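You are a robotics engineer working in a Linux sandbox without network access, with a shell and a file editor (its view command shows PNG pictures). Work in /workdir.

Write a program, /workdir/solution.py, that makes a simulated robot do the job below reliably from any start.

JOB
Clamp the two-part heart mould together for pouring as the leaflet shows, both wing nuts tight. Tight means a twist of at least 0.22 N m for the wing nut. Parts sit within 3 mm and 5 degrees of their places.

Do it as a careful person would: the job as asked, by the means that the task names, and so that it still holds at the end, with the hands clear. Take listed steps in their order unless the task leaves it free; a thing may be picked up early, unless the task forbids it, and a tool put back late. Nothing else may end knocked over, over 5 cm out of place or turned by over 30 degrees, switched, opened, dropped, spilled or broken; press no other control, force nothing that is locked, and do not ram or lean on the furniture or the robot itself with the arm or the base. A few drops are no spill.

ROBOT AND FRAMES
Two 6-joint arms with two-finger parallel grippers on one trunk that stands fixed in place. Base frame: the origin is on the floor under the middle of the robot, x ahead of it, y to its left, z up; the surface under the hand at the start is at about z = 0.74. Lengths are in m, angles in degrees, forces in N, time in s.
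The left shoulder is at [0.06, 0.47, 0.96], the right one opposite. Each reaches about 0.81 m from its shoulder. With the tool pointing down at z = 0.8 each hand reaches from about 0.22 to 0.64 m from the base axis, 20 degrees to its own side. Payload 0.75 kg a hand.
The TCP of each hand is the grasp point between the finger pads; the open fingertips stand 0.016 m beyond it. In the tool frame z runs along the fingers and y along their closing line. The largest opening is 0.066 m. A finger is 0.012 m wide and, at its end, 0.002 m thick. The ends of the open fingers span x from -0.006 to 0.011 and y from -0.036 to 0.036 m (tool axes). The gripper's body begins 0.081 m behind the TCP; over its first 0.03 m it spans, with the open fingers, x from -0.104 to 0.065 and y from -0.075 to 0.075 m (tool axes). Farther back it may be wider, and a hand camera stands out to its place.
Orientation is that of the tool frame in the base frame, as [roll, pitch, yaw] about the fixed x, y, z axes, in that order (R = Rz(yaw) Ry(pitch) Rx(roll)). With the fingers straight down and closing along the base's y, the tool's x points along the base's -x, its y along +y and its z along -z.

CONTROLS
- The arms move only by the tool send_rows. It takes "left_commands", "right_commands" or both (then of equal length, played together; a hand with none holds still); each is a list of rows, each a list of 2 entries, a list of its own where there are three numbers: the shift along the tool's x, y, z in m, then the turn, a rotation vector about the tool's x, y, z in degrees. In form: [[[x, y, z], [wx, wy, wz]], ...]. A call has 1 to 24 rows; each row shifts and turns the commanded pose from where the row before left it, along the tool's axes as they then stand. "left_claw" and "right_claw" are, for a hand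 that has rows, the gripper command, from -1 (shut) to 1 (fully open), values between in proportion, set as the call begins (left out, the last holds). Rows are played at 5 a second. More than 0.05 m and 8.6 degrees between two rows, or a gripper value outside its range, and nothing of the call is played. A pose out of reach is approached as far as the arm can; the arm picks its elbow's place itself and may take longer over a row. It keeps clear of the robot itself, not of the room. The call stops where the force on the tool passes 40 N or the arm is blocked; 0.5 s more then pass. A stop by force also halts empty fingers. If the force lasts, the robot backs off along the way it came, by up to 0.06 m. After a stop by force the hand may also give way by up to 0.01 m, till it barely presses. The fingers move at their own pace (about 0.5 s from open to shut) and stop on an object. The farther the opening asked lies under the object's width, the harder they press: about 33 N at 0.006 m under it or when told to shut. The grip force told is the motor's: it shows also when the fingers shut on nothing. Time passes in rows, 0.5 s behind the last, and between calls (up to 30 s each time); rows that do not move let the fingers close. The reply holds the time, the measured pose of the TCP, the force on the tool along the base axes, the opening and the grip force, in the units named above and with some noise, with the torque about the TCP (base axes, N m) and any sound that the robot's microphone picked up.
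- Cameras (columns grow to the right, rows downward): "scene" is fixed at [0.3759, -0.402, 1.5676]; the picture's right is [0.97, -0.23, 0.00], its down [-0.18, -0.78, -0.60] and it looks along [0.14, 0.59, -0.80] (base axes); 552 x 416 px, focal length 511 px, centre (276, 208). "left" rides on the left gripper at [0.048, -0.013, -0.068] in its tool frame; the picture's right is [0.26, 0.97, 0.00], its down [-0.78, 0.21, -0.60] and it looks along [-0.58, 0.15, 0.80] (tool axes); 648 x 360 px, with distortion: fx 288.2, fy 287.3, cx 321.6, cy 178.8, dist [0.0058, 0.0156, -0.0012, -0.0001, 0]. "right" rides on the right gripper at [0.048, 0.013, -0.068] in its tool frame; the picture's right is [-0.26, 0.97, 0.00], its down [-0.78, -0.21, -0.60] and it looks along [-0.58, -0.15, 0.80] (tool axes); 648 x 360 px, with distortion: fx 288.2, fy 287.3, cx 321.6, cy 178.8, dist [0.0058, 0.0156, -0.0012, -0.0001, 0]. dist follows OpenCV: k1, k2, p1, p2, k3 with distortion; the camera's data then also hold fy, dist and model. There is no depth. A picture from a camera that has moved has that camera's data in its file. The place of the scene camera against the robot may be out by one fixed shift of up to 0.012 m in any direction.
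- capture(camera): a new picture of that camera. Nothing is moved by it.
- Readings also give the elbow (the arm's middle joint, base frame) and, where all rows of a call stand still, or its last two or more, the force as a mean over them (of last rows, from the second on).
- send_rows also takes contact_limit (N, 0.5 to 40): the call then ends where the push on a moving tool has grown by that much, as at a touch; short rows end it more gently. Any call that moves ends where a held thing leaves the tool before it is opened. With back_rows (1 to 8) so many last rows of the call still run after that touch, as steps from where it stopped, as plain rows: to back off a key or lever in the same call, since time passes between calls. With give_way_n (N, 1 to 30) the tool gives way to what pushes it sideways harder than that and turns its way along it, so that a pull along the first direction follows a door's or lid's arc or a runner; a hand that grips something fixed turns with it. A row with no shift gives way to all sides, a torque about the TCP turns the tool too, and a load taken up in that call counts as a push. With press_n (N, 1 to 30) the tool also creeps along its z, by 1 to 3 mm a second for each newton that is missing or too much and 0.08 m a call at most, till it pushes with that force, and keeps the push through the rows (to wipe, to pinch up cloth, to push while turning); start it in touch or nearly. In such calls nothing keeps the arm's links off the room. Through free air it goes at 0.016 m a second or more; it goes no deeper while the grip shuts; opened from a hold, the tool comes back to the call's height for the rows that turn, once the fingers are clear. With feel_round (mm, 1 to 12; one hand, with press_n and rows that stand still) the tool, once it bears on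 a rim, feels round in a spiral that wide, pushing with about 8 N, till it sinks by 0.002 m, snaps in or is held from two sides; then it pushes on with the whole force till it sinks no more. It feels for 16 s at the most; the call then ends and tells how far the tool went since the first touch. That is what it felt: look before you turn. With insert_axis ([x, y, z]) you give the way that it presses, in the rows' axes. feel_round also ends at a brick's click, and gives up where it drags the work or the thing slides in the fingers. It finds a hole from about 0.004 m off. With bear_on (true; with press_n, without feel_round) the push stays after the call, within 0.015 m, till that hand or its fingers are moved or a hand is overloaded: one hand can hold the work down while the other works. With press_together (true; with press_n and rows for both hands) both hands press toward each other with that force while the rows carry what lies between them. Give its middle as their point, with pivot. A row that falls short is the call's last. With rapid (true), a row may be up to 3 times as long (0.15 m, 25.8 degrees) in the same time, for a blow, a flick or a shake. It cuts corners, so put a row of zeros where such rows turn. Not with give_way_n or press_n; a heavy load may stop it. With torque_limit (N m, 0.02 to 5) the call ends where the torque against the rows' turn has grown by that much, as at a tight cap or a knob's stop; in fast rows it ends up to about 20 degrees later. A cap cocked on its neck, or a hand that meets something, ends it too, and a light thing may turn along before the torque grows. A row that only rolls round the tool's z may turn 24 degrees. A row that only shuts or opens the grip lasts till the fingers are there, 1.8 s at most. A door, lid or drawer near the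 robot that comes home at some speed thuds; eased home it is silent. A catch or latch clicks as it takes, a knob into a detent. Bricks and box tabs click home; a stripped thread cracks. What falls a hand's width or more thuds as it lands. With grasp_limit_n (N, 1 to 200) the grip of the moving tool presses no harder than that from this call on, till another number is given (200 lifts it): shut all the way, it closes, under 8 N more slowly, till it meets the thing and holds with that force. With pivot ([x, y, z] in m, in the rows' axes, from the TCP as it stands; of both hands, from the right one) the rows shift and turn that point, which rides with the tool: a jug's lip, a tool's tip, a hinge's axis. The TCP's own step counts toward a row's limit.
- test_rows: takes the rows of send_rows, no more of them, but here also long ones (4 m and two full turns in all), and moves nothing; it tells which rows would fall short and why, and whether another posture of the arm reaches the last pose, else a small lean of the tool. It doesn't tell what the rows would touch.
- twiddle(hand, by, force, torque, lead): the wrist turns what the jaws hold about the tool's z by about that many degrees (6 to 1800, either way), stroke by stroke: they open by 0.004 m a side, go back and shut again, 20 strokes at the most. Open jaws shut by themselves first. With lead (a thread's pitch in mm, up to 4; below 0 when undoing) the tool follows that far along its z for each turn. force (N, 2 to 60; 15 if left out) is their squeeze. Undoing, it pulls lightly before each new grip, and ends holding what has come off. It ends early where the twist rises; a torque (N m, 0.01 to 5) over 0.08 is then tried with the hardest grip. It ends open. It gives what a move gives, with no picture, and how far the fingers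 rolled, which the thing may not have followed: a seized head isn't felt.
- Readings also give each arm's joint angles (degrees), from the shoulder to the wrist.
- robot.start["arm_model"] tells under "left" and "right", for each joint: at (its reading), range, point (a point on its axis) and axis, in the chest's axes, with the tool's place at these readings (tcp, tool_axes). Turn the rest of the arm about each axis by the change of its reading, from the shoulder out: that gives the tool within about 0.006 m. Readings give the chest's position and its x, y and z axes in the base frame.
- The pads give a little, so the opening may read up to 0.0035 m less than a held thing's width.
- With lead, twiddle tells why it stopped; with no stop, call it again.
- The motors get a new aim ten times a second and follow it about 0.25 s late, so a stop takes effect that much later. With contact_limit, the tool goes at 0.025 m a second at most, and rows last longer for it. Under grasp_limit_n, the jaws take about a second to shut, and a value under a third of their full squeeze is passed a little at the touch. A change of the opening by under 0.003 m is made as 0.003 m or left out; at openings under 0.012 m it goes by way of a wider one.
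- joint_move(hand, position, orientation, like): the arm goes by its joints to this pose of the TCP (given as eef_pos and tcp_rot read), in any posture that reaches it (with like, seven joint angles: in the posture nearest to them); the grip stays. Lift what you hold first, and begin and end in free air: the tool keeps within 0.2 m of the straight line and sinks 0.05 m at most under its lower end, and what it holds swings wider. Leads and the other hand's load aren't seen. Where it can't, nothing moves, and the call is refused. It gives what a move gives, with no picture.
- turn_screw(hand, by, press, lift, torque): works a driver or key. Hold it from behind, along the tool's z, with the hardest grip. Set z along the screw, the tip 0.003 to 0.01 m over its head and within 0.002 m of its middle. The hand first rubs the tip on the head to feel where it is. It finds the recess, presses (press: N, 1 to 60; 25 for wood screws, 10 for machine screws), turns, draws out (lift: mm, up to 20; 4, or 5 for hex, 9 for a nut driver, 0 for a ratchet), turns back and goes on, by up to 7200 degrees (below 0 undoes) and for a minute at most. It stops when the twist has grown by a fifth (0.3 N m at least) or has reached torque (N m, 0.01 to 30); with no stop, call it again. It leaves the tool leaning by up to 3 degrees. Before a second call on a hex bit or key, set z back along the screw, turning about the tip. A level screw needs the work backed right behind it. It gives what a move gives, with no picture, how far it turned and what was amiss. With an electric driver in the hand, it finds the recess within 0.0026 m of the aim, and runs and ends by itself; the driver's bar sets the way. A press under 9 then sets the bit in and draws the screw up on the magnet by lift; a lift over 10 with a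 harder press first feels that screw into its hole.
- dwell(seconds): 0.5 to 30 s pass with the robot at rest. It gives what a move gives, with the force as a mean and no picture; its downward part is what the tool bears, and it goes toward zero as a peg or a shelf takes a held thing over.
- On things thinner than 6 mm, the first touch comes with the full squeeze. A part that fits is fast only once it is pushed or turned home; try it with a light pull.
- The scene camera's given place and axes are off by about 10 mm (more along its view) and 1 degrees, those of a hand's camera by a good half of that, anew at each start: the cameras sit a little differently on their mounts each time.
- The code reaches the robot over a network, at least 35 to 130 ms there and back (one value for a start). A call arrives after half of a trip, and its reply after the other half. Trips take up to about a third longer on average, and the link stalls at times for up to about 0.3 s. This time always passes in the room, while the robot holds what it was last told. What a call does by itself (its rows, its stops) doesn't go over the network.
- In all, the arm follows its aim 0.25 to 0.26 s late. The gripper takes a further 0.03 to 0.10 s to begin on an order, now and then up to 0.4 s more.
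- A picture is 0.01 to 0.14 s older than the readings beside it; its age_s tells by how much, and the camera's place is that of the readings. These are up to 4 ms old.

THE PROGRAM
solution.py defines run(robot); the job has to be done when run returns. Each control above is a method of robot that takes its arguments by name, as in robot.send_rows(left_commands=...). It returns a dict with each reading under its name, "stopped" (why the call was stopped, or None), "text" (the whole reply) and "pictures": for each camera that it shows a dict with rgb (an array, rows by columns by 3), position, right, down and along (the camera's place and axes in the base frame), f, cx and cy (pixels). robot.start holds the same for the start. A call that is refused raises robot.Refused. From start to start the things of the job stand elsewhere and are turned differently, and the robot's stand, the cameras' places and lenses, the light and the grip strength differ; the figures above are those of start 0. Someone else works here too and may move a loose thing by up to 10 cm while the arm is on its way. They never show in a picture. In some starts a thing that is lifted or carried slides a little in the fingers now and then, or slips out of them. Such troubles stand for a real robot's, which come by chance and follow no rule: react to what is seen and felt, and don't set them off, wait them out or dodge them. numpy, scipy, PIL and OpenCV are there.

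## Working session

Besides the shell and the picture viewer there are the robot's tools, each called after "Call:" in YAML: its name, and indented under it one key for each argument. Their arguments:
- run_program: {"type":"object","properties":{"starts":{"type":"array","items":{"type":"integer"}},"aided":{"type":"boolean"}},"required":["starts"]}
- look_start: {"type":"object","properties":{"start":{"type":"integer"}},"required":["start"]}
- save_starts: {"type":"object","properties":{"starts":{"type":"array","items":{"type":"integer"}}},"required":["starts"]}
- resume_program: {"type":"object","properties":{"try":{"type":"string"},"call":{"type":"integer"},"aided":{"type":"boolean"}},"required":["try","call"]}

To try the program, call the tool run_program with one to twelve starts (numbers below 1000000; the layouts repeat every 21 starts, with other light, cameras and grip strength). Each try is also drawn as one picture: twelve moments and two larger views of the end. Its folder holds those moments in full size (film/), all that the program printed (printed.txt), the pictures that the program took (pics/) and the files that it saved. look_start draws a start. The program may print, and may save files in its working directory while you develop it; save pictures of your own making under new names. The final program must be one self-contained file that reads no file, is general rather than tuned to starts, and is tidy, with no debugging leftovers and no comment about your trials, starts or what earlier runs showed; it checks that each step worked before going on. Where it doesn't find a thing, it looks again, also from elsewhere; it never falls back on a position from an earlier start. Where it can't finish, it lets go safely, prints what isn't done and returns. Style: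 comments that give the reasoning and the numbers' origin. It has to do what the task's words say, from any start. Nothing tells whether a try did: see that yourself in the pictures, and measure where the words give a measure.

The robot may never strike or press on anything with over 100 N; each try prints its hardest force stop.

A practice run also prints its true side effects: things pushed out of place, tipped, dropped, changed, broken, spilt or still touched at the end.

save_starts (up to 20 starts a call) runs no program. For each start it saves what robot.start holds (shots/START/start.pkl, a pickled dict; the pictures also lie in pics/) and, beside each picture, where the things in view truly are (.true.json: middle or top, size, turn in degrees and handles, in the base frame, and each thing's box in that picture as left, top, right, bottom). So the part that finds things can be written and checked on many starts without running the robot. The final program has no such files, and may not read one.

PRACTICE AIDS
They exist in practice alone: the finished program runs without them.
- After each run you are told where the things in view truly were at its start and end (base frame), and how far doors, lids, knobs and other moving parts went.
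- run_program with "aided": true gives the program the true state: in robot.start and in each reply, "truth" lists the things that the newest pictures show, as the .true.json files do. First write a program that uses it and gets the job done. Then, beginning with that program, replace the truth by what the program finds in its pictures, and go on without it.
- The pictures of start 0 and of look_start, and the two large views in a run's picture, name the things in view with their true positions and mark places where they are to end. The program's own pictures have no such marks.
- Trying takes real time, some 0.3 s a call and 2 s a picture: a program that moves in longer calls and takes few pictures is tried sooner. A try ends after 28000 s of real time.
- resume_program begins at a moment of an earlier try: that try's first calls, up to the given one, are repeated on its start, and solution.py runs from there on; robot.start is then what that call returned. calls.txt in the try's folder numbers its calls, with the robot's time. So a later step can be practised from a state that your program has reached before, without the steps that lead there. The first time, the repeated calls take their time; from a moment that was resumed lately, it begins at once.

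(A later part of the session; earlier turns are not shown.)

```bash
cd /workdir/dev/src; cat c_vision.py
```

```text
# ---------------------------------------------------------------- pictures

def soft(x, width):
    """0 well under zero, 1 well over it."""
    return np.clip(0.5 + x / (2 * width), 0, 1)


class Picture:
    """A hand camera's picture without its distortion, with a map of each colour in it."""

    def __init__(self, data, table_colour):
        self.f, self.centre = np.array([data["f"], data["fy"]]), np.array([data["cx"], data["cy"]])
        K = np.array([[self.f[0], 0, self.centre[0]], [0, self.f[1], self.centre[1]], [0, 0, 1]])
        self.size = data["rgb"].shape[1::-1]
        maps = cv2.initUndistortRectifyMap(K, np.array(data["dist"], float), None, K, self.size, cv2.CV_32FC1)
        rgb = cv2.remap(data["rgb"].astype(np.float32), *maps, cv2.INTER_CUBIC, borderMode=cv2.BORDER_REPLICATE)
        self.rgb = cv2.GaussianBlur(rgb, (0, 0), 0.6)
        self.clear = np.ones(rgb.shape[:2], np.float32)  # 0 where the fingers are
        self.cache = {}
        # Log ratios to green don't change with shade. The teal table is the reference that takes
        # the light's and the camera's cast out of them.
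        smooth = np.maximum(cv2.GaussianBlur(rgb, (0, 0), 0.8), 0) + 4
        red, blue = np.log(smooth[..., 0] / smooth[..., 1]), np.log(smooth[..., 2] / smooth[..., 1])
        bright = smooth.max(2)
        teal = (red < -0.2) & (blue < 0.12) & (blue > -0.25) & (bright > 55)
        if table_colour is None or teal.mean() > 0.3:
            table_colour = [np.median(m[teal]) for m in (red, blue, bright)] if teal.any() else [-0.38, 0, 140]
        self.table_colour = table_colour
        red, blue, bright = red - table_colour[0] - 0.33, blue - table_colour[1], bright / table_colour[2]
        self.red, self.blue, self.bright = red, blue, bright
        warm = soft(red + 0.02, 0.08) * soft(-blue - 0.16, 0.06) * soft(-blue - 0.4 * red, 0.08)
        glare = np.clip(bright - 1.15, 0, 0.5)  # colours pale where a channel saturates
        is_blue = soft(-red - 0.15, 0.05) * soft(blue - 0.11 + 0.2 * glare, 0.04)
        self.colours = {
            "table": soft(-red - 0.17, 0.06) * soft(blue + 0.3, 0.06) * (1 - is_blue),
            "grey": soft(red + 0.18, 0.06) * soft(0.17 - red, 0.06) * soft(0.16 - np.abs(blue + 0.03), 0.06) * soft(bright - 0.4, 0.12),
            "pink": soft(red - 0.14, 0.08) * soft(blue + 0.25 * red, 0.08),
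            "blue": is_blue,
            "tan": warm * soft(0.27 - red, 0.07),
            "brown": warm * soft(red - 0.18, 0.06) * soft(blue + 0.65, 0.12),
            "brass": soft(red + 0.05, 0.1) * soft(-blue - 0.5, 0.15),
            "orange": soft(red - 0.3 + 0.3 * glare, 0.12) * soft(-blue - 0.42 + 0.4 * glare, 0.15),
            "dark": soft(0.6 - bright, 0.2) * soft(red + 0.25, 0.08)}

    def project(self, points):
        return points[..., :2] / np.maximum(points[..., 2:], 1e-3) * self.f + self.centre

    def sample(self, image, pixels):
        """The image's values at an array of pixels; zero outside the picture."""
        flat = np.clip(pixels, -99, 9999).astype(np.float32).reshape(-1, 2)
        rows = np.resize(flat, (len(flat) // 512 + 1, 512, 2))
        values = cv2.remap(image, rows, None, cv2.INTER_LINEAR)
        return values.reshape(-1, *image.shape[2:])[:len(flat)].reshape(pixels.shape[:-1] + image.shape[2:])

    def paint(self, image, points, value):
        """Fill the outline of a convex piece, given in the camera's frame."""
        pixels = np.clip(self.project(points), -5000, 5000).astype(np.float32)
        cv2.fillConvexPoly(image, np.round(cv2.convexHull(pixels) * 8).astype(np.int32), value, shift=3)

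    def hide_fingers(self, tool, opening):
        self.clear[:] = 1
        for piece, side in itertools.product((FINGER_TIP + FINGER_ROOT, FINGER_SHELF), (-1, 1)):
            self.paint(self.clear, apply(tool, finger(piece, side, opening) * MM), 0)
        self.clear, self.cache = cv2.erode(self.clear, np.ones((7, 7)), borderValue=0), {}

    def blurred(self, colour, blur):
        if (colour, blur) not in self.cache:
            image = self.clear if colour is None else self.colours[colour] * self.clear
            self.cache[colour, blur] = cv2.GaussianBlur(image, (0, 0), 0.6 * blur)
        return self.cache[colour, blur]


def crossed(faces, points, eye, beyond=False):
    """Whether the line of sight to each point (or on past it) runs through a convex piece."""
    way = eye - points
    length = np.linalg.norm(way, axis=1, keepdims=True)
    rate = way / length @ faces[:, :3].T * (-1 if beyond else 1)
    room = -(points @ faces[:, :3].T + faces[:, 3] + 0.3 * MM)
    t = room / np.where(np.abs(rate) < 1e-9, 1e-9, rate)
    return np.where(rate < 0, t, 0).max(1).clip(0) < np.minimum(np.where(rate > 0, t, 1).min(1), length[:, 0])


def contour(shape, pose, picture, others=(), count=220):
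    """Points on the edges that a shape shows at a pose in the camera's frame.

    Gives the points (shape's frame), their outward normals in the picture, the kinds of edge and
    which of them are in view. `others` are the (shape, pose) that may stand in front.
    """
    starts, ends, kinds, owners = [], [], [], []
    eye = inv(pose)[:3, 3]
    paths = [(V, kind, -1) for V, kind, steep in shape.lines if eye[2] - V[0, 2] >= steep * np.linalg.norm(eye - V.mean(0))]
    for k, (V, kind) in enumerate(shape.pieces):
        if kind is not None:
            hull = cv2.convexHull(picture.project(apply(pose, V)).astype(np.float32), returnPoints=False).ravel()
            paths.append((loop(V[hull])[::-1], kind, k))
    for V, kind, owner in paths:
        starts.append(V[:-1])
        ends.append(V[1:])
        kinds += [kind] * (len(V) - 1)
        owners += [owner] * (len(V) - 1)
    a, b = np.vstack(starts), np.vstack(ends)
    length = np.linalg.norm(b - a, axis=1) + 1e-9
    total = np.cumsum(length)
    step = max(total[-1] / count, 2 * pose[2, 3] / picture.f[0])  # no closer than two pixels
    at = np.arange(step / 2, total[-1], step)
    i = np.searchsorted(total, at)
    tangents = (b - a)[i] / length[i, None]
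    points, kinds, owners = b[i] - (total[i] - at)[:, None] * tangents, np.array(kinds)[i], np.array(owners)[i]
    own = np.ones(len(points), bool)
    for k, faces in enumerate(shape.faces):
        inner = crossed(faces, points, eye) | (crossed(faces, points, eye, beyond=True) & (kinds == OUTLINE))
        own &= ~inner | (owners == k) | (kinds == HOLE)
    points, tangents, kinds = points[own], tangents[own], kinds[own]
    seen = apply(pose, points)
    pixels = picture.project(seen)
    along = picture.project(apply(pose, points + 1e-4 * tangents)) - pixels
    along /= np.linalg.norm(along, axis=1, keepdims=True) + 1e-12
    visible = (picture.sample(picture.clear, pixels) > 0.99) & (seen[:, 2] > 0.02)
    for other, T in others:
        for faces in other.faces if visible.any() else ():
            visible[visible] = ~crossed(faces, apply(inv(T), seen[visible]), inv(T)[:3, 3])
    return points, np.c_[-along[:, 1], along[:, 0]], kinds, visible


def find_edges(picture, colour, pixels, normals, kinds, reach):
    """Offset along each normal of the best edge of its kind within reach, and whether there is one.

    The colour maps choose the edge; the plain gradient places it, as blur doesn't bias that.
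    """
    t = np.arange(-round(2 * reach) - 6, round(2 * reach) + 7) / 2
    line = pixels[:, None] + t[:, None] * normals[:, None]
    side = np.c_[-normals[:, 1], normals[:, 0]][:, None]
    rgb = sum(picture.sample(picture.rgb, line + k * side) for k in (-1, 0, 1)) / 3
    own = picture.sample(picture.colours[colour], line)
    gradient = np.linalg.norm(rgb[:, 6:-4] - rgb[:, 4:-6], axis=2)
    inner, outer = own[:, 2:-10], own[:, 10:-2]
    darker = (rgb[:, 3:-9] - rgb[:, 9:-3]).sum(2) / (rgb[:, 3:-9].sum(2) + 30)
    kinds = kinds[:, None]
    fits = np.select([kinds == OUTLINE, kinds == HOLE], [inner - outer, inner * np.minimum(4 * darker, 1)], 1.0)
    strength = gradient[:, 1:-1]
    peak = (strength >= gradient[:, :-2]) & (strength > gradient[:, 2:]) & (strength > 7) & (fits > 0.2)
    score = np.where(peak, fits * np.sqrt(strength) * np.exp(-0.7 * (t[6:-6] / reach) ** 2), 0)
    rows, best = np.arange(len(pixels)), score.argmax(1)
    before, at, after = (gradient[rows, best + k] for k in range(3))
    between = 0.25 * (before - after) / np.minimum(before - 2 * at + after, -1e-6)
    found = score[rows, best] > 0
    return np.where(found, t[6:-6][best] + between, 0), found


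def nudged(pose, v):
    """The pose shifted and turned about its own origin, in the axes of its parent."""
    R = Rotation.from_rotvec(v[..., 3:]).as_matrix()
    out = np.tile(pose, v.shape[:-1] + (1, 1))
    out[..., :3, :3], out[..., :3, 3] = R @ pose[:3, :3], pose[:3, 3] + v[..., :3]
    return out


def difference(pose, start):
    return np.r_[pose[:3, 3] - start[:3, 3], Rotation.from_matrix(pose[:3, :3] @ start[:3, :3].T).as_rotvec()]


class Sighting:
    """A shape's pose in a picture, fitted to its edges under a prior (expected, spread)."""

    def __init__(self, picture, shape, expected, spread, others=(), start=None, reaches=(3, 2)):
        self.pose = expected if start is None else start
        self.count = self.hits = self.support = self.in_view = self.surprise = 0
        for reach in reaches:
            points, normals, kinds, visible = contour(shape, self.pose, picture, others)
            if visible.sum() < 8:
                self.count = self.hits = self.support = 0
                return
            points, normals, kinds = points[visible], normals[visible], kinds[visible]
            pixels = picture.project(apply(self.pose, points))
            offset, found = find_edges(picture, shape.colour, pixels, normals, kinds, reach)
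            edges = pixels + offset[:, None] * normals
            scale, swell = max(0.3 * reach, 0.5), 0.0
            for _ in range(4):
                seen = apply(self.pose, points)
                error = ((edges - picture.project(seen)) * normals).sum(1)
                slope = normals * picture.f / seen[:, 2:]
                slope = np.c_[slope, -(slope * seen[:, :2]).sum(1) / seen[:, 2]]
                J = np.c_[slope, np.cross(seen - self.pose[:3, 3], slope)]
                # Neighbouring edge points err together, so each counts as if it were good to a pixel.
                weight = found / (1 + ((error - swell) / scale) ** 2) / max(1, scale**2)
                # Glare or shadow swells all edges alike, by some 0.25 px. That must not pass for depth.
                total, mean = weight.sum() + 0.25**-2, weight @ J
                self.information = J.T @ (J * weight[:, None]) - np.outer(mean, mean) / total
                self.pull = J.T @ (weight * error) - mean * (weight @ error) / total
                off = difference(self.pose, expected)
                goal = spread @ np.linalg.solve(np.eye(6) + self.information @ spread, self.pull + self.information @ off)
                self.pose, self.pull = nudged(expected, goal), self.pull - self.information @ (goal - off)
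                error = error - J @ (goal - off)
                swell = weight @ error / total
        match = found * np.exp(-0.5 * ((error - swell) / 0.8) ** 2)
        self.count, self.hits, self.in_view = len(match), match.sum(), visible.mean()
        self.support = self.hits / self.count
        self.surprise = goal @ self.pull
        self.marks = pixels, match

    def trusted(self):
        return self.support > 0.45 and self.hits > 14 and self.surprise < 30


def outline_scores(picture, shape, poses, blur, others=(), against=None):
    """For poses near the first: the share of its outline that has the right colours on both sides."""
    points, normals, kinds, visible = contour(shape, poses[0], picture, others, count=70)
    use = (kinds == OUTLINE) & (visible if against is None else True)
    if use.sum() < 4:
        return np.zeros(len(poses))
    pixels, across = picture.project(apply(poses, points[use])), normals[use] * 1.3 * blur
    own = picture.blurred(shape.colour, blur)
    outside = picture.sample(picture.blurred(against, blur), pixels + across)
    if against is None:
        outside -= picture.sample(own, pixels + across)
    return (picture.sample(own, pixels - across) * outside).mean(1)
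```

```bash
cd /workdir/dev/src; cat d_world.py
```

```text
# ---------------------------------------------------------------- what is known of the world

def spread(mm, degrees):
    """Variances of a shift and a turn, from their deviations (one or three numbers each)."""
    return np.r_[np.broadcast_to(mm, 3) * MM, rad(np.broadcast_to(degrees, 3))] ** 2


def kind_of(name):
    return name.split()[0]


def shape_of(name):
    return SHAPES[kind_of(name)]


def resting(kind, tilt, height=0.0):
    """A part tilted about its x, with its middle over the origin and its lowest point at a height."""
    shape, T = SHAPES[kind], turn(0, rad(tilt))
    return shift(0, -(T[1, :3] @ shape.middle), height - apply(T, shape.corners)[:, 2].min()) @ T


# The ways in which a part can lie: as it is used, on its side, or upside down.
RESTS = {kind: [resting(kind, tilt) for tilt in tilts] for kind, tilts in dict(
    base=[0], pink=[0], blue=[0], bar=[0], block=[0], pin=[0, 90], nut=[90, 0, 117, 180], funnel=[0, 65, 180]).items()}
AREA = dict(base=17500e-6, pink=6600e-6, blue=6600e-6, bar=8200e-6, block=7500e-6, pin=160e-6, nut=350e-6, funnel=1800e-6)  # from above
ROUND = ("pin", "funnel")
PINS, NUTS = ("pin 1", "pin 2"), ("nut 1", "nut 2")
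THINGS = ("base", "pink", "blue", "bar", "block", "funnel") + PINS + NUTS + ("rest",)
WORK_AREA = np.array([[0.16, -0.52], [0.80, 0.60]])

# The readings are off by a constant of each joint, a misplaced shoulder and a misplaced camera.
# What those don't explain (SLACK) changes as the arm moves. All are deviations measured over many postures.
JOINT_ERROR = rad([0.5, 0.3, 0.35, 1.8, 1.5, 2.5]) ** 2
SHOULDER_ERROR, MOUNT_ERROR, SLACK = spread([4, 3, 2], 0.3), spread(6, 0.45), spread(0.35, 0.13)
ON_TABLE, SHOVED = spread([40, 40, 0.2], [0.15, 0.15, 15]), spread([6, 6, 0.3], [0.3, 0.3, 7])
SLIPPED, ASKEW = spread([3, 0.2, 3], [0.5, 7, 0.5]), spread(3, 5)


class World:
    """One Kalman filter over the errors of both arms and the poses of all things.

    Each node has a pose in its parent's frame (the table, a hand or another thing) and six errors.
    A sighting of a known thing thus also corrects the arm that carries the camera.
    """

    def __init__(self, shoulders, mounts):
        names = [f"{hand}{part}" for hand in HANDS for part in (" shoulder", " joints", "", " camera")] + list(THINGS)
        self.slot = {name: slice(6 * k, 6 * k + 6) for k, name in enumerate(names)}
        self.P = np.zeros((6 * len(names),) * 2)
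        self.parent, self.pose = {}, {}
        self.q, self.offsets = {h: np.zeros(6) for h in HANDS}, {h: np.zeros(6) for h in HANDS}
        self.opening, self.table_colour = dict.fromkeys(HANDS, 0.066), dict.fromkeys(HANDS)
        self.calibrated = []
        self.doubted = []  # (kind, place) of look-alikes that a closer look has ruled out
        for hand in HANDS:
            self.put(hand + " shoulder", None, shoulders[hand], SHOULDER_ERROR)
            self.put(hand + " joints", hand + " shoulder", np.eye(4), JOINT_ERROR)
            self.put(hand, hand + " joints", np.eye(4), SLACK)
            self.put(hand + " camera", hand, mounts[hand], MOUNT_ERROR)

    def put(self, name, parent, pose, variances):
        self.parent[name], self.pose[name] = parent, pose
        self.P[self.slot[name]] = self.P[:, self.slot[name]] = 0
        self.loosen(name, variances)

    def loosen(self, name, variances):
        self.P[self.slot[name], self.slot[name]] += np.diag(variances)

    def forget(self, name):
        for child in [n for n, parent in self.parent.items() if parent == name]:
            self.forget(child)
        del self.parent[name], self.pose[name]

    def things(self):
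        return [name for name in THINGS if name in self.pose]

    def locate(self, name):
        """Pose in the base frame, and how the errors move it (as a twist about the frame's origin)."""
        if name is None:
            return np.eye(4), np.zeros((6, len(self.P)))
        T, J = self.locate(self.parent[name])
        if name.endswith("joints"):
            hand = name.split()[0]
            q = self.q[hand] + self.offsets[hand]
            tool, shoulder = T @ forward(q), T[:3, 3]
            arm = T @ turn(2, q[0])
            elbow, wrist = arm @ turn(1, q[1] + KNEE) @ shift(z=UPPER), tool @ shift(z=-HAND) @ turn(2, -q[5])
            axes = np.array([arm[:3, 2], arm[:3, 1], arm[:3, 1], (arm @ turn(1, q[1] + q[2]))[:3, 2], wrist[:3, 1], wrist[:3, 2]])
            J[:, self.slot[name]] = np.c_[np.cross([shoulder, shoulder, elbow[:3, 3]] + [wrist[:3, 3]] * 3, axes), axes].T
            return tool, J
        R, T = T[:3, :3], T @ self.pose[name]
        J[:, self.slot[name]] = np.block([[R, np.cross(T[:3, 3], R.T).T], [np.zeros((3, 3)), R]])
        return T, J

    def where(self, name):
        return self.locate(name)[0]

    def relative(self, viewer, name):
        """A node's pose in another's frame, and how the errors nudge it."""
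        (A, JA), (B, JB) = self.locate(viewer), self.locate(name)
        J = JB - JA
        return inv(A) @ B, np.vstack([A[:3, :3].T @ (J[:3] + np.cross(J[3:].T, B[:3, 3]).T), A[:3, :3].T @ J[3:]])

    def attach(self, name, parent):
        """Let a thing move with another parent from now on, where it is."""
        pose, J = self.relative(parent, name)
        F = np.eye(len(self.P))
        F[self.slot[name]] = J
        self.P, self.parent[name], self.pose[name] = F @ self.P @ F.T, parent, pose

    def settle(self, name, pose, held, variances):
        """Contact sets some of a thing's six coordinates (`held`) to those of a pose, and disturbs them all."""
        self.pose[name] = nudged(self.pose[name], difference(pose, self.pose[name]) * held)
        index = np.arange(len(self.P))[self.slot[name]][np.array(held, bool)]
        self.P[index] = self.P[:, index] = 0
        self.loosen(name, variances)

    def moved(self, hand, q):
        keep, slot = np.exp(-np.linalg.norm(q - self.q[hand]) / 0.4), self.slot[hand]
        self.q[hand], self.pose[hand] = q, twist(untwist(self.pose[hand]) * keep)
        self.P[slot] *= keep
        self.P[:, slot] *= keep
        self.loosen(hand, SLACK * (1 - keep**2))

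    def joints_for(self, hand, tool):
        """The joint readings at which the tool truly has these poses, and the wrist's reach there."""
        q, reach = inverse(inv(self.pose[hand + " shoulder"]) @ tool @ inv(self.pose[hand]))
        return q - self.offsets[hand], reach

    def tool_at(self, hand, q):
        return self.pose[hand + " shoulder"] @ forward(q + self.offsets[hand]) @ self.pose[hand]

    def fuse(self, camera, name, sighting, floor):
        """Iterated Kalman update. `floor` is the error of a sighting that no number of edges averages out."""
        soften = np.linalg.inv(np.eye(6) + sighting.information @ floor)
        information, pull = soften @ sighting.information, soften @ sighting.pull
        poses, offsets, x = dict(self.pose), dict(self.offsets), np.zeros(len(self.P))
        for _ in range(3):
            pose, J = self.relative(camera, name)
            gain = self.P @ J.T @ np.linalg.inv(np.eye(6) + information @ J @ self.P @ J.T)
            x = gain @ (pull + information @ (difference(sighting.pose, pose) + J @ x))
            self.pose = {n: nudged(T, x[self.slot[n]]) for n, T in poses.items()}
            self.offsets = {h: offsets[h] + x[self.slot[h + " joints"]] for h in HANDS}
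        self.P -= gain @ information @ J @ self.P
        self.P = (self.P + self.P.T) / 2

    # ------------------------------------------------------------ looking

    def see(self, hand, data, wanted=()):
        """Update everything that a picture shows, and search it for the wanted things that are missing."""
        picture, camera = Picture(data, self.table_colour[hand]), hand + " camera"
        self.table_colour[hand] = picture.table_colour
        if hand not in [self.parent[name] for name in self.things()]:
            self.calibrate(picture, hand)
        picture.hide_fingers(inv(self.pose[camera]), self.opening[hand])
        picture.sightings = {}
        for name in THINGS:
            if name in self.pose and shape_of(name).colour:
                self.follow(picture, camera, name)
            elif name in wanted:
                self.discover(picture, camera, name)
        return picture

    def sight(self, picture, camera, name, shape, extra=0.0):
        """The best fit of a node within what is known of its pose, widened by `extra` variances of its own."""
        expected, J = self.relative(camera, name)
        own, pixel = J[:, self.slot[name]], np.linalg.norm(expected[:3, 3]) / picture.f[0]
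        floor = np.diag(spread(0.2 * pixel / MM, 0.12))
        doubt = J @ self.P @ J.T + (own * extra) @ own.T + floor
        others = self.neighbours(camera, name) if name in THINGS else ()
        root = np.linalg.cholesky(doubt)
        blur = (np.linalg.norm(root[:3]) + shape.radius * np.linalg.norm(root[3:])) / pixel / 3
        start, rng = expected, np.random.default_rng(0)
        while blur > 0.8:  # narrow the search down, from blurred colour maps to sharp ones
            tries = nudged(start, np.vstack([np.zeros(6), rng.normal(size=(500, 6)) @ root.T]))
            start = tries[outline_scores(picture, shape, tries, np.clip(round(blur), 1, 6), others).argmax()]
            root, blur = root / 3, blur / 3
        sighting = Sighting(picture, shape, expected, doubt, others, start)
        sighting.floor = floor
        return sighting

    def neighbours(self, camera, name):
        """The things that may hide a part of this one."""
        eye, out = inv(self.where(camera)), []
        middle = apply(eye @ self.where(name), shape_of(name).middle[None])[0]
        for other in self.things():
            if other != name and shape_of(other).colour:
                T = eye @ self.where(other)
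                centre = apply(T, shape_of(other).middle[None])[0]
                nearest = middle * np.clip(centre @ middle / (middle @ middle), 0, 1)
                if np.linalg.norm(centre - nearest) < shape_of(name).radius + shape_of(other).radius:
                    out.append((shape_of(other), T))
        return out

    def calibrate(self, picture, hand):
        """The fingers in the picture tell where the camera sits on the hand."""
        case = hand, round(self.opening[hand], 2)
        if self.calibrated.count(case) >= 3:  # more pictures at one opening would tell nothing new
            return
        sighting = self.sight(picture, hand + " camera", hand, finger_edges(self.opening[hand]))
        if sighting.support > 0.7 and sighting.surprise < 40:
            self.calibrated.append(case)
            self.fuse(hand + " camera", hand, sighting, sighting.floor)

    def follow(self, picture, camera, name):
        shape, parent = shape_of(name), self.parent[name]
        middle = apply(self.relative(camera, name)[0], shape.middle[None])[0]
        margin = (shape.radius + 0.02) / max(middle[2], 0.01) * picture.f
        if middle[2] < 0.03 or (np.abs(picture.project(middle) - picture.centre) > picture.centre + margin).any():
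            return
        # Beside the place where it is expected, try one that a push or a slip may have left it in.
        upset = SLIPPED if parent in HANDS else ASKEW if parent else SHOVED
        sighting, other = self.sight(picture, camera, name, shape), self.sight(picture, camera, name, shape, upset)
        if other.support > 0.5 and other.hits > 1.12 * sighting.hits + 6 or sighting.surprise > 30:
            sighting = other
            if sighting.trusted():
                self.loosen(name, upset)
        if sighting.trusted():
            self.fuse(camera, name, sighting, sighting.floor)
        picture.sightings[name] = sighting

    def discover(self, picture, camera, name):
        """Try every way of lying on the table at each unexplained patch of the thing's colour."""
        kind, shape, eye = kind_of(name), shape_of(name), self.where(camera)
        mask = (picture.colours[shape.colour] * picture.clear > 0.5).astype(np.uint8)
        for other in self.things():
            for V, _ in shape_of(other).pieces if shape_of(other).colour else ():
                picture.paint(mask, apply(inv(eye) @ self.where(other), V), 0)
        _, _, stats, centres = cv2.connectedComponentsWithStats(cv2.morphologyEx(mask, cv2.MORPH_CLOSE, np.ones((3, 3))))
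        guesses = []
        for area, centre in zip(stats[1:, cv2.CC_STAT_AREA], centres[1:]):
            ray = eye[:3, :3] @ np.r_[(centre - picture.centre) / picture.f, 1]
            if ray[2] > -0.3:
                continue
            for rest in [raised(rest, 12 * MM * (kind == "bar")) for rest in RESTS[kind]]:  # the bar has a stand
                depth = (TABLE + apply(rest, shape.middle[None])[0, 2] - eye[2, 3]) / ray[2]
                place, pixel = (eye[:3, 3] + depth * ray)[:2], depth / picture.f[0]
                if (not 0.3 < area * pixel**2 / AREA[kind] < 2.5 or (place < WORK_AREA[0]).any() or (place > WORK_AREA[1]).any()
                        or any(k == kind and np.linalg.norm(place - p) < 0.02 for k, p in self.doubted)):
                    continue
                blur = np.clip(round(shape.radius / pixel / 14), 1, 6)
                grid = np.array(list(itertools.product([0, -1, 1, -2, 2, -3, 3], repeat=2))) * 1.3 * blur * pixel
                upright = rest[2, 2] ** 2 > 0.99
                yaws = [0] if upright and kind in ROUND else np.arange(0, 180 if upright else 360, 7.5 if upright else 15)
                for yaw in yaws:
                    poses = on_table(*(place + grid).T, rad(yaw)) @ rest
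                    scores = outline_scores(picture, shape, inv(eye) @ poses, blur, against="table")
                    guesses.append((scores.max(), poses[scores.argmax()]))
        guesses = [pose for score, pose in sorted(guesses, key=lambda g: -g[0])[:4] if score > 0.25]
        if kind == "block":  # only its hole tells its ends apart
            guesses = [pose @ end for pose in guesses[:2] for end in (np.eye(4), HALF_TURN)]
        fits = []
        for pose in guesses:
            self.put(name, None, pose, ON_TABLE / [64, 64, 1, 1, 1, 9])
            fits.append((self.sight(picture, camera, name, shape), pose))
            self.forget(name)
        sighting, pose = max(fits, key=lambda fit: fit[0].support * fit[0].in_view, default=(None, None))
        if sighting and sighting.trusted() and sighting.support > (0.8 if kind == "block" else 0.6) and sighting.in_view > 0.7:
            self.put(name, None, pose, ON_TABLE)
            self.fuse(camera, name, sighting, sighting.floor)
            picture.sightings[name] = sighting
            if kind == "bar" and "rest" not in self.pose:
                self.put("rest", name, shift(z=-12 * MM), spread(0.1, 0.1))
```

```bash
cd /workdir/dev/src; cat e_plan.py; cat ../tp.py
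```

```text
# ---------------------------------------------------------------- room for the hand

CELL = 0.002
MAP_CORNER, MAP_SIZE = np.array([0.0, -0.7]), (480, 700)


def grid(*axes):
    return np.array(list(itertools.product(*axes)), float)


def finger_points(opening):
    """Points all over both fingers, in the tool's frame."""
    points = []
    for z in (16.5, 11, 5, -2, -10, -19, -29, -40, -52, -65):
        back, front = np.interp(z, [-60, -39.5, 16.5], [-28, -22, -1.8]), np.interp(z, [-50, -24.5, 16.5], [22, 16.3, 8.2])
        outer = np.interp(z, [-70, -24.5, 16.5], [42, 19.7, 2])
        points.append(grid(np.linspace(back, front, 3), np.linspace(0, outer, 2 if z > -15 else 3), [z]))
    return np.vstack([finger(np.vstack(points), side, opening) for side in (-1, 1)]) * MM


# The gripper's rail, the box on one side of it, the camera on the other, and the wrist.
BODY = np.vstack([grid([-28, 0, 28], np.linspace(-75, 75, 8), [-78]),
                  grid([-104, -84, -64, -44], [-24, 0, 24], [-81]), grid([-104], [-24, 0, 24], [-105, -130]),
                  grid([40, 64], [-28, -10, 10, 28], [-56]), grid([66], [-28, 0, 28], [-80, -105]),
                  grid([-45, 0, 45], [-45, 0, 45], [-140, -200])]) * MM


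def clutter_heights(free):
    """Heights to assume where the table is not seen bare: 40 mm at the edge, then as steep as the leaflet."""
    inside = cv2.distanceTransform((~free).astype(np.uint8), cv2.DIST_L2, 5) * CELL
    heights = np.where(free, 0, np.minimum(0.04 + 1.8 * inside, 0.28)).astype(np.float32)
    heights[:round((WORK_AREA[0, 0] + 0.02 - MAP_CORNER[0]) / CELL)] = 0.04  # the robot's own stand
    return heights


class Relief:
    """Height map of all that stands on the table, but for one thing and what the hands hold."""

    def __init__(self, world, without=None):
        heights = world.clutter.copy()
        for name in world.things():
            if name != without and world.parent[name] not in HANDS:
                for V, _ in shape_of(name).pieces:
                    points, mask = apply(world.where(name), V), np.zeros(MAP_SIZE, np.float32)
                    cells = np.round((points[:, :2] - MAP_CORNER) / CELL).astype(np.int32)[:, ::-1]
                    cv2.fillConvexPoly(mask, cv2.convexHull(cells), points[:, 2].max() - TABLE)
                    heights = np.maximum(heights, mask)
        # Widened, so that nothing slips between the points that stand for the hand.
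        self.near, self.wide = (TABLE + cv2.dilate(heights, cv2.getStructuringElement(cv2.MORPH_ELLIPSE, (k, k))) for k in (5, 15))

    @staticmethod
    def above(heights, poses, points):
        """How far the lowest of the points stays over the map, for each pose."""
        points = apply(poses, points)
        i, j = (np.clip(((points[..., k] - MAP_CORNER[k]) / CELL + 0.5).astype(int), 0, MAP_SIZE[k] - 1) for k in (0, 1))
        return (points[..., 2] - heights[i, j]).min(-1)

    def gap(self, tools, opening):
        """Room under a hand at work: the fingers may come close, the body keeps 8 mm more."""
        return np.minimum(self.above(self.near, tools, finger_points(opening)), self.above(self.wide, tools, BODY) - 0.008)

    def gap_in_passing(self, tools, opening, load):
        return self.above(self.wide, tools, np.vstack([finger_points(opening), BODY, load]))


def bulk(kind):
    """Points on the box round a part, no more than 15 mm apart."""
    low, high = SHAPES[kind].corners.min(0), SHAPES[kind].corners.max(0)
    return grid(*[np.linspace(a, b, int((b - a) / 0.015) + 2) for a, b in zip(low, high)])


def strain(world, hand, tools):
    """Cost of the arm's posture; infinite where it is out of reach or near a joint's end.

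    Close to full stretch the tool's height wanders by millimetres, and with the wrist nearly
    straight its first and last joints swing wildly.
    """
    q, reach = world.joints_for(hand, tools)
    _, shoulder, elbow, roll, bend, spin = np.moveaxis(deg(q), -1, 0)
    possible = ((reach < 0.597) & (shoulder < 66) & (elbow < 155) & (np.abs(roll) < 105)
                & (bend > 14) & (bend < 121) & (np.abs(spin) < 167))
    excess = [(reach - 0.54) / 0.025, np.abs(roll) / 70, (35 - bend) / 15, (bend - 105) / 15, (np.abs(spin) - 150) / 15]
    return np.where(possible, sum(np.maximum(x, 0) ** 2 for x in excess), np.inf)


def lean(tools):
    return deg(np.arccos(np.clip(-tools[..., 2, 2], -1, 1)))


def effort(world, relief, hand, tools, opening):
    """Cost of working at these tool poses, with the ways in and out: straight up, and back along the fingers."""
    cost = strain(world, hand, tools) + (lean(tools) / 28) ** 2
    for away in (lambda T: raised(T, 0.04), lambda T: T @ shift(z=-0.05)):
        ok = np.isfinite(cost)
        cost[ok] += 0.2 * strain(world, hand, away(tools[ok]))
    for back in (0, 0.015, 0.03):
        for part in np.array_split(np.flatnonzero(np.isfinite(cost)), len(cost) // 5000 + 1):
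            cost[part] += np.where(relief.gap(tools[part] @ shift(z=-back), opening) < -0.2 * MM, np.inf, 0)
    return cost


# ---------------------------------------------------------------- grasps

PAD = 3.2  # the middle of a fingertip lies this far along the tool's x (mm)


def grasp(point, angle, depth, flip):
    """Tool pose in a part's frame, closing along its y, with `point` `depth` mm behind the fingertips.

    The tool leans `angle` degrees from the part's z, and `flip` chooses the camera's side.
    """
    return shift(*np.array(point) * MM) @ turn(1, np.pi + rad(angle)) @ turn(2, np.pi * flip) @ shift(-PAD * MM, 0, (depth - 16.5) * MM)


def flat_grasps(lowest, offsets=(0,)):
    """Across a slab's width, the lower corner of the fingertips `lowest` mm over its underside."""
    return [(grasp((x, 0, lowest + 5 * abs(np.sin(rad(a)))), a, 0, 0), abs(x) / 25)
            for x in offsets for a in range(-50, 51, 5)]


def askew(point, swivel, cant, angle):
    """A grasp that is turned by `swivel` about the vertical and tipped by `cant` toward one finger.

    The lower corner of the higher fingertip is level with `point`.
    """
    drop = 5 * abs(np.sin(rad(angle))) - 30 * abs(np.sin(rad(cant)))
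    return shift(*np.array(point) * MM) @ shift(z=drop * MM) @ turn(2, rad(swivel)) @ turn(0, rad(cant)) @ grasp((0, 0, 0), angle, 0, 0)


def rough_flat_grasps(offsets, heights, swivels):
    return [(askew((x, 0, z), swivel, cant, angle), (swivel / 14) ** 2 + (cant / 8) ** 2 + (x / offsets[-1]) ** 2 + (z - heights[0]) / 8)
            for x, z, swivel, cant, angle in grid(np.r_[offsets, -np.array(offsets[1:])], heights, np.r_[swivels, -np.array(swivels[1:])],
                                                  [0, -6, 6, -12, 12], [0, -15, 15, -30, 30, -38, 38, -44, 44, -49, 49])]


class Grip:
    """How a kind of part is taken: the opening before, the width read when it is held, and the grasps with their costs.

    Rough grasps are off centre or askew. They reach farther, but only serve to fetch a part nearer.
    """

    def __init__(self, opening, width, symmetries, grasps, rough=()):
        self.opening, self.width, self.symmetries = opening, width, np.array(symmetries)
        self.grasps, self.costs = (np.array(column) for column in zip(*grasps))
        self.rough, self.rough_costs = (np.array(column) for column in zip(*(rough or grasps)))


EITHER_WAY, SPINS = [np.eye(4), HALF_TURN], turn(2, rad(np.arange(0, 360, 10)))
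GRIPS = {
    # The fingertips stay over the fence, over the pink half and over the blue half, which is wider than the bar.
    "pink": Grip(0.066, (0.051, 0.057), EITHER_WAY, flat_grasps(7), rough_flat_grasps([0, 15, 30], [4, 9, 14], [0, 8, 16])),
    "blue": Grip(0.066, (0.051, 0.057), EITHER_WAY, flat_grasps(6), rough_flat_grasps([0, 15, 30], [4, 8.5, 13], [0, 8, 16])),
    "bar": Grip(0.062, (0.040, 0.045), EITHER_WAY, flat_grasps(1.2, (0, -20, 20, -40, 40)),
                rough_flat_grasps([0, 30, 55, 76], [-2, 1, 3], [0, 10, 20])),
    # A standing pin is taken near its top. A lying one leaves room only for the very tips.
    "pin": Grip(0.024, (0.003, 0.0065), [*SPINS, *(SPINS @ shift(z=34 * MM) @ turn(0, np.pi))],
                [(grasp((0, 0, 28.5), a, 5.5, f), 0) for a in range(0, 56, 5) for f in (0, 1)]
                + [(grasp((-2.4, 0, 25), a, -5 * np.cos(rad(a)) / np.sin(rad(a)), f), 2) for a in (50, 55, 60, 90) for f in (0, 1)]),
    # A nut is taken by its wing tips, from any side: that lets it be stood up.
    "nut": Grip(0.054, (0.0345, 0.040), EITHER_WAY,
                [(turn(2, np.pi / 2) @ grasp((0, 0, 15), a, d, f), c) for a in range(0, 181, 5) for f in (0, 1) for d, c in [(5.5, 0), (4, 1)]],
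                [(turn(0, -np.pi / 2) @ askew((0, -z, -6.9), 90 + side * swivel, 0, angle), cost) for side in (-1, 1) for angle in range(-45, 46, 5)
                 for swivel, z, cost in [(12, 14, 0.5), (24, 13, 2), (66, 9, 3), (78, 8, 1.5), (90, 8, 1)]]),
    "funnel": Grip(0.066, (0.044, 0.050), SPINS, [(grasp((0, 0, 45), a, 8, f), 0) for a in range(0, 66, 5) for f in (0, 1)])}

# How a part may be set down on the way: (tilt when let go, tilt it comes to rest in, cost of the detour).
# A nut let go 15 degrees off upright falls onto its foot, which spares the hand that much lean.
DETOURS = dict(pink=[(0, 0, 3)], blue=[(0, 0, 3)], bar=[(0, 0, 4)], pin=[(0, 0, 7), (90, 90, 6)],
               nut=[(0, 0, 3), (15, 0, 3.5), (90, 90, 3), (117, 117, 5)], funnel=[(0, 0, 6), (65, 65, 8)])


class Route:
    """The cheapest way to get a thing to a goal pose, with either hand and as many new grips as it takes."""

    def __init__(self, world, name, goal):
        self.world, self.name, self.goal = world, name, goal
        self.kind, self.grip, self.relief = kind_of(name), GRIPS[kind_of(name)], Relief(world, name)
        self.stops, self.rough, grasps = [], False, self.grip.grasps
        taking = self.costs(world.where(name))[0] + np.tile(self.grip.costs, 2)
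        total = taking + self.at_goal()
        if total.min() > 4.5:  # below that no detour can be cheaper
            total = taking + self.with_detours()
        if total.min() > 14:
            fetching = self.costs(world.where(name), grasps=self.grip.rough)[0] + np.tile(self.grip.rough_costs, 2)
            fetching += 5 + min([onward.min() for *_, onward in self.stops], default=np.inf)
            if fetching.min() < total.min():
                total, grasps, self.rough = fetching, self.grip.rough, True
        self.cost, self.hand, self.grasp = total.min(), HANDS[total.argmin() // len(grasps)], grasps[total.argmin() % len(grasps)]

    def at_goal(self):
        """Lean counts twice where the part has to fit."""
        return self.costs(self.goal)[0] + np.tile((lean(self.grip.grasps) / 25) ** 2, 2)

    def costs(self, pose, spots=np.eye(4)[None], grasps=None, hands=HANDS):
        """Cost of each hand and grasp (columns) at the thing in a pose, carried over to each spot (rows)."""
        grasps = self.grip.grasps if grasps is None else grasps
        tools = pose @ self.grip.symmetries[:, None] @ grasps
        lowest = apply(spots[0] @ tools, np.vstack([finger_points(self.grip.opening), BODY]))[..., 2].min(-1)
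        turns, which = np.nonzero((lean(tools) < 58) & (lowest > TABLE - 0.2 * MM))
        tools = (spots[:, None] @ tools[turns, which]).reshape(-1, 4, 4)
        out = np.full((len(hands), len(grasps), len(spots)), np.inf)
        for h, hand in enumerate(hands):
            np.minimum.at(out[h], which, effort(self.world, self.relief, hand, tools, self.grip.opening).reshape(len(spots), -1).T)
        return out.reshape(-1, len(spots)).T

    def with_detours(self):
        """Cost to the goal from each hand and grasp, by value iteration over the free spots of the table."""
        tables = []
        for dropped, rested, cost in DETOURS[self.kind]:
            yaws = [0] if rested == 0 and self.kind in ROUND else np.arange(0, 360 if dropped else 180, 20)
            x, y, yaw = grid(np.arange(0.24, 0.55, 0.045), np.arange(-0.36, 0.37, 0.045), rad(yaws)).T
            spots, put, get = on_table(x, y, yaw), resting(self.kind, dropped), resting(self.kind, rested)
            points = apply(get, bulk(self.kind))
            spots = spots[self.relief.above(self.relief.wide, spots, points * [1.15, 1.15, 0]) > -MM]
            if len(spots):
                taking = self.costs(get, spots)
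                tables.append((spots, put, get, taking if dropped == rested else self.costs(put, spots), taking, cost))
        ahead = direct = self.at_goal()
        for _ in range(4):
            self.stops = [(spots, put, get, cost + (taking + np.tile(self.grip.costs, 2) + ahead).min(1))
                          for spots, put, get, _, taking, cost in tables]
            ahead = np.min([direct] + [(table[3] + stop[3][:, None]).min(0) for table, stop in zip(tables, self.stops)], 0)
        return ahead

    def best_turn(self, pose, grasp):
        """Of the poses that look like this one, the one that suits the hand best with this grasp."""
        poses = pose @ self.grip.symmetries
        costs = effort(self.world, self.relief, self.hand, poses @ grasp, self.grip.opening)
        return poses[costs.argmin()], costs.min()

    def destination(self):
        """Where to take the thing as it now sits in the hand: (pose, pose it will come to rest in, or None at the goal)."""
        held, here = inv(self.world.pose[self.name]), self.world.where(self.name)[:2, 3]
        pose, cost = self.best_turn(self.goal, held)
        cost += np.inf if self.rough else (lean(held) / 25) ** 2
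        if not self.stops and cost > 12:
            self.with_detours()
        options = [(cost, pose, None)]
        for spots, put, get, onward in self.stops:
            # Where the fingertips stand out under the part, it is let go that much over the table.
            over = MM - min(0, apply(put @ self.grip.symmetries @ held, finger_points(self.grip.opening))[..., 2].min(1).max())
            if over < 0.012:
                costs = self.costs(raised(put, over), spots, held[None], [self.hand])[:, 0] + onward + (over / 0.004) ** 2
                k = (costs + np.linalg.norm(spots[:, :2, 3] - here, axis=1)).argmin()
                pose = self.best_turn(raised(spots[k] @ put, over), held)[0]
                options.append((costs[k], raised(pose, -MM), spots[k] @ get @ inv(raised(spots[k] @ put, over)) @ pose))
        cost, pose, rest = min(options, key=lambda option: option[0])
        return (pose, rest) if np.isfinite(cost) else (None, None)
import json,time,sys
from lib import *
np.set_printoptions(precision=2,suppress=True,linewidth=170)
SH={'left':shift(.06,.47,.96),'right':shift(.06,-.47,.96)}
NAME={'clamp base':'base','pink mould half':'pink','blue mould half':'blue','clamp bar':'bar','parts block':'block','pouring funnel':'funnel','wing nut':'nut','core pin':'pin','clamp bar rest':'rest'}
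LAY=json.load(open('layouts2.json'))
def world(l):
    W=World(SH,{h:np.eye(4) for h in HANDS});cnt={}
    free=np.zeros(MAP_SIZE,bool);free[80:365,100:]=True;free[80:420,100:250]=True;yb=min([t['centre'][1]-.015 for t in LAY[str(l)] if 'cott' in t['name']]+[.6]);free[220:,int((yb+.7)/CELL):]=False
    for t in LAY[str(l)]:
        k=NAME.get(t['name'])
        if not k: continue
        cnt[k]=cnt.get(k,0)+1;n=f'{k} {cnt[k]}' if k in('nut','pin') else k
        T=on_table(*t['centre'][:2],rad(t['yaw']));T=T@RESTS['nut'][0] if k=='nut' else raised(T,t['foot_top_z'][0]-TABLE)
        W.put(n,None,T,spread(1,1))
    W.clutter=clutter_heights(free);return W
GOAL={'pink':shift(z=.012),'pin 1':shift(-.031,0,.015),'pin 2':shift(.031,0,.015),'blue':shift(z=.032),'bar':shift(z=.05),'nut 1':shift(-.078,0,.065),'nut 2':shift(.078,0,.065),'funnel':shift(z=.042)}
ALL=len(sys.argv)<5
def desc(W,h,T): q,d=W.joints_for(h,T);return f"{lean(T):.0f}°{d:.2f}"
for l in (map(int,sys.argv[1:]) if sys.argv[1:] else range(21)):
    W=world(l);out=[];t0=time.time()
    for n,g in GOAL.items():
        if n not in W.pose: continue
        G=W.where('base')@g;txt=n+':'
        for i in range(5):
            R=Route(W,n,G)
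            if not np.isfinite(R.cost): T=W.where(n);txt+=' IMPOSSIBLE '+str([(round(float(np.linalg.norm(v)),3),round(deg(np.arccos(abs(v@T[:2,0])/np.linalg.norm(v))))) for v in [T[:2,3]-SH[h][:2,3] for h in HANDS]]);break
            if i==0: txt+=f'[{R.cost:.0f}]'
            A,_=R.best_turn(W.where(n),R.grasp);txt+=f' {R.hand[0].upper()}{"*"+str((R.grasp[:3,3]*1e3).round())+str(deg(np.arcsin(R.grasp[[0,2],1])).round()) if R.rough else ""} '+desc(W,R.hand,A@R.grasp)
            W.moved(R.hand,W.joints_for(R.hand,A@R.grasp)[0]);W.put(n,R.hand,inv(R.grasp),spread(1,1))
            B,rest=R.destination()
            if B is None: txt+=' NOWHERE IMP';break
            txt+='>'+desc(W,R.hand,B@R.grasp)
            if rest is None: break
            txt+=f'(t{deg(np.arccos(rest[2,2])):.0f})';W.put(n,None,rest,spread(1,1))
        W.put(n,None,G,spread(1,1));out.append(txt) if 'IMP' in txt or '*' in txt or ALL else 0
    print(l,f'{time.time()-t0:.0f}s',' | '.join(out),flush=True)
```

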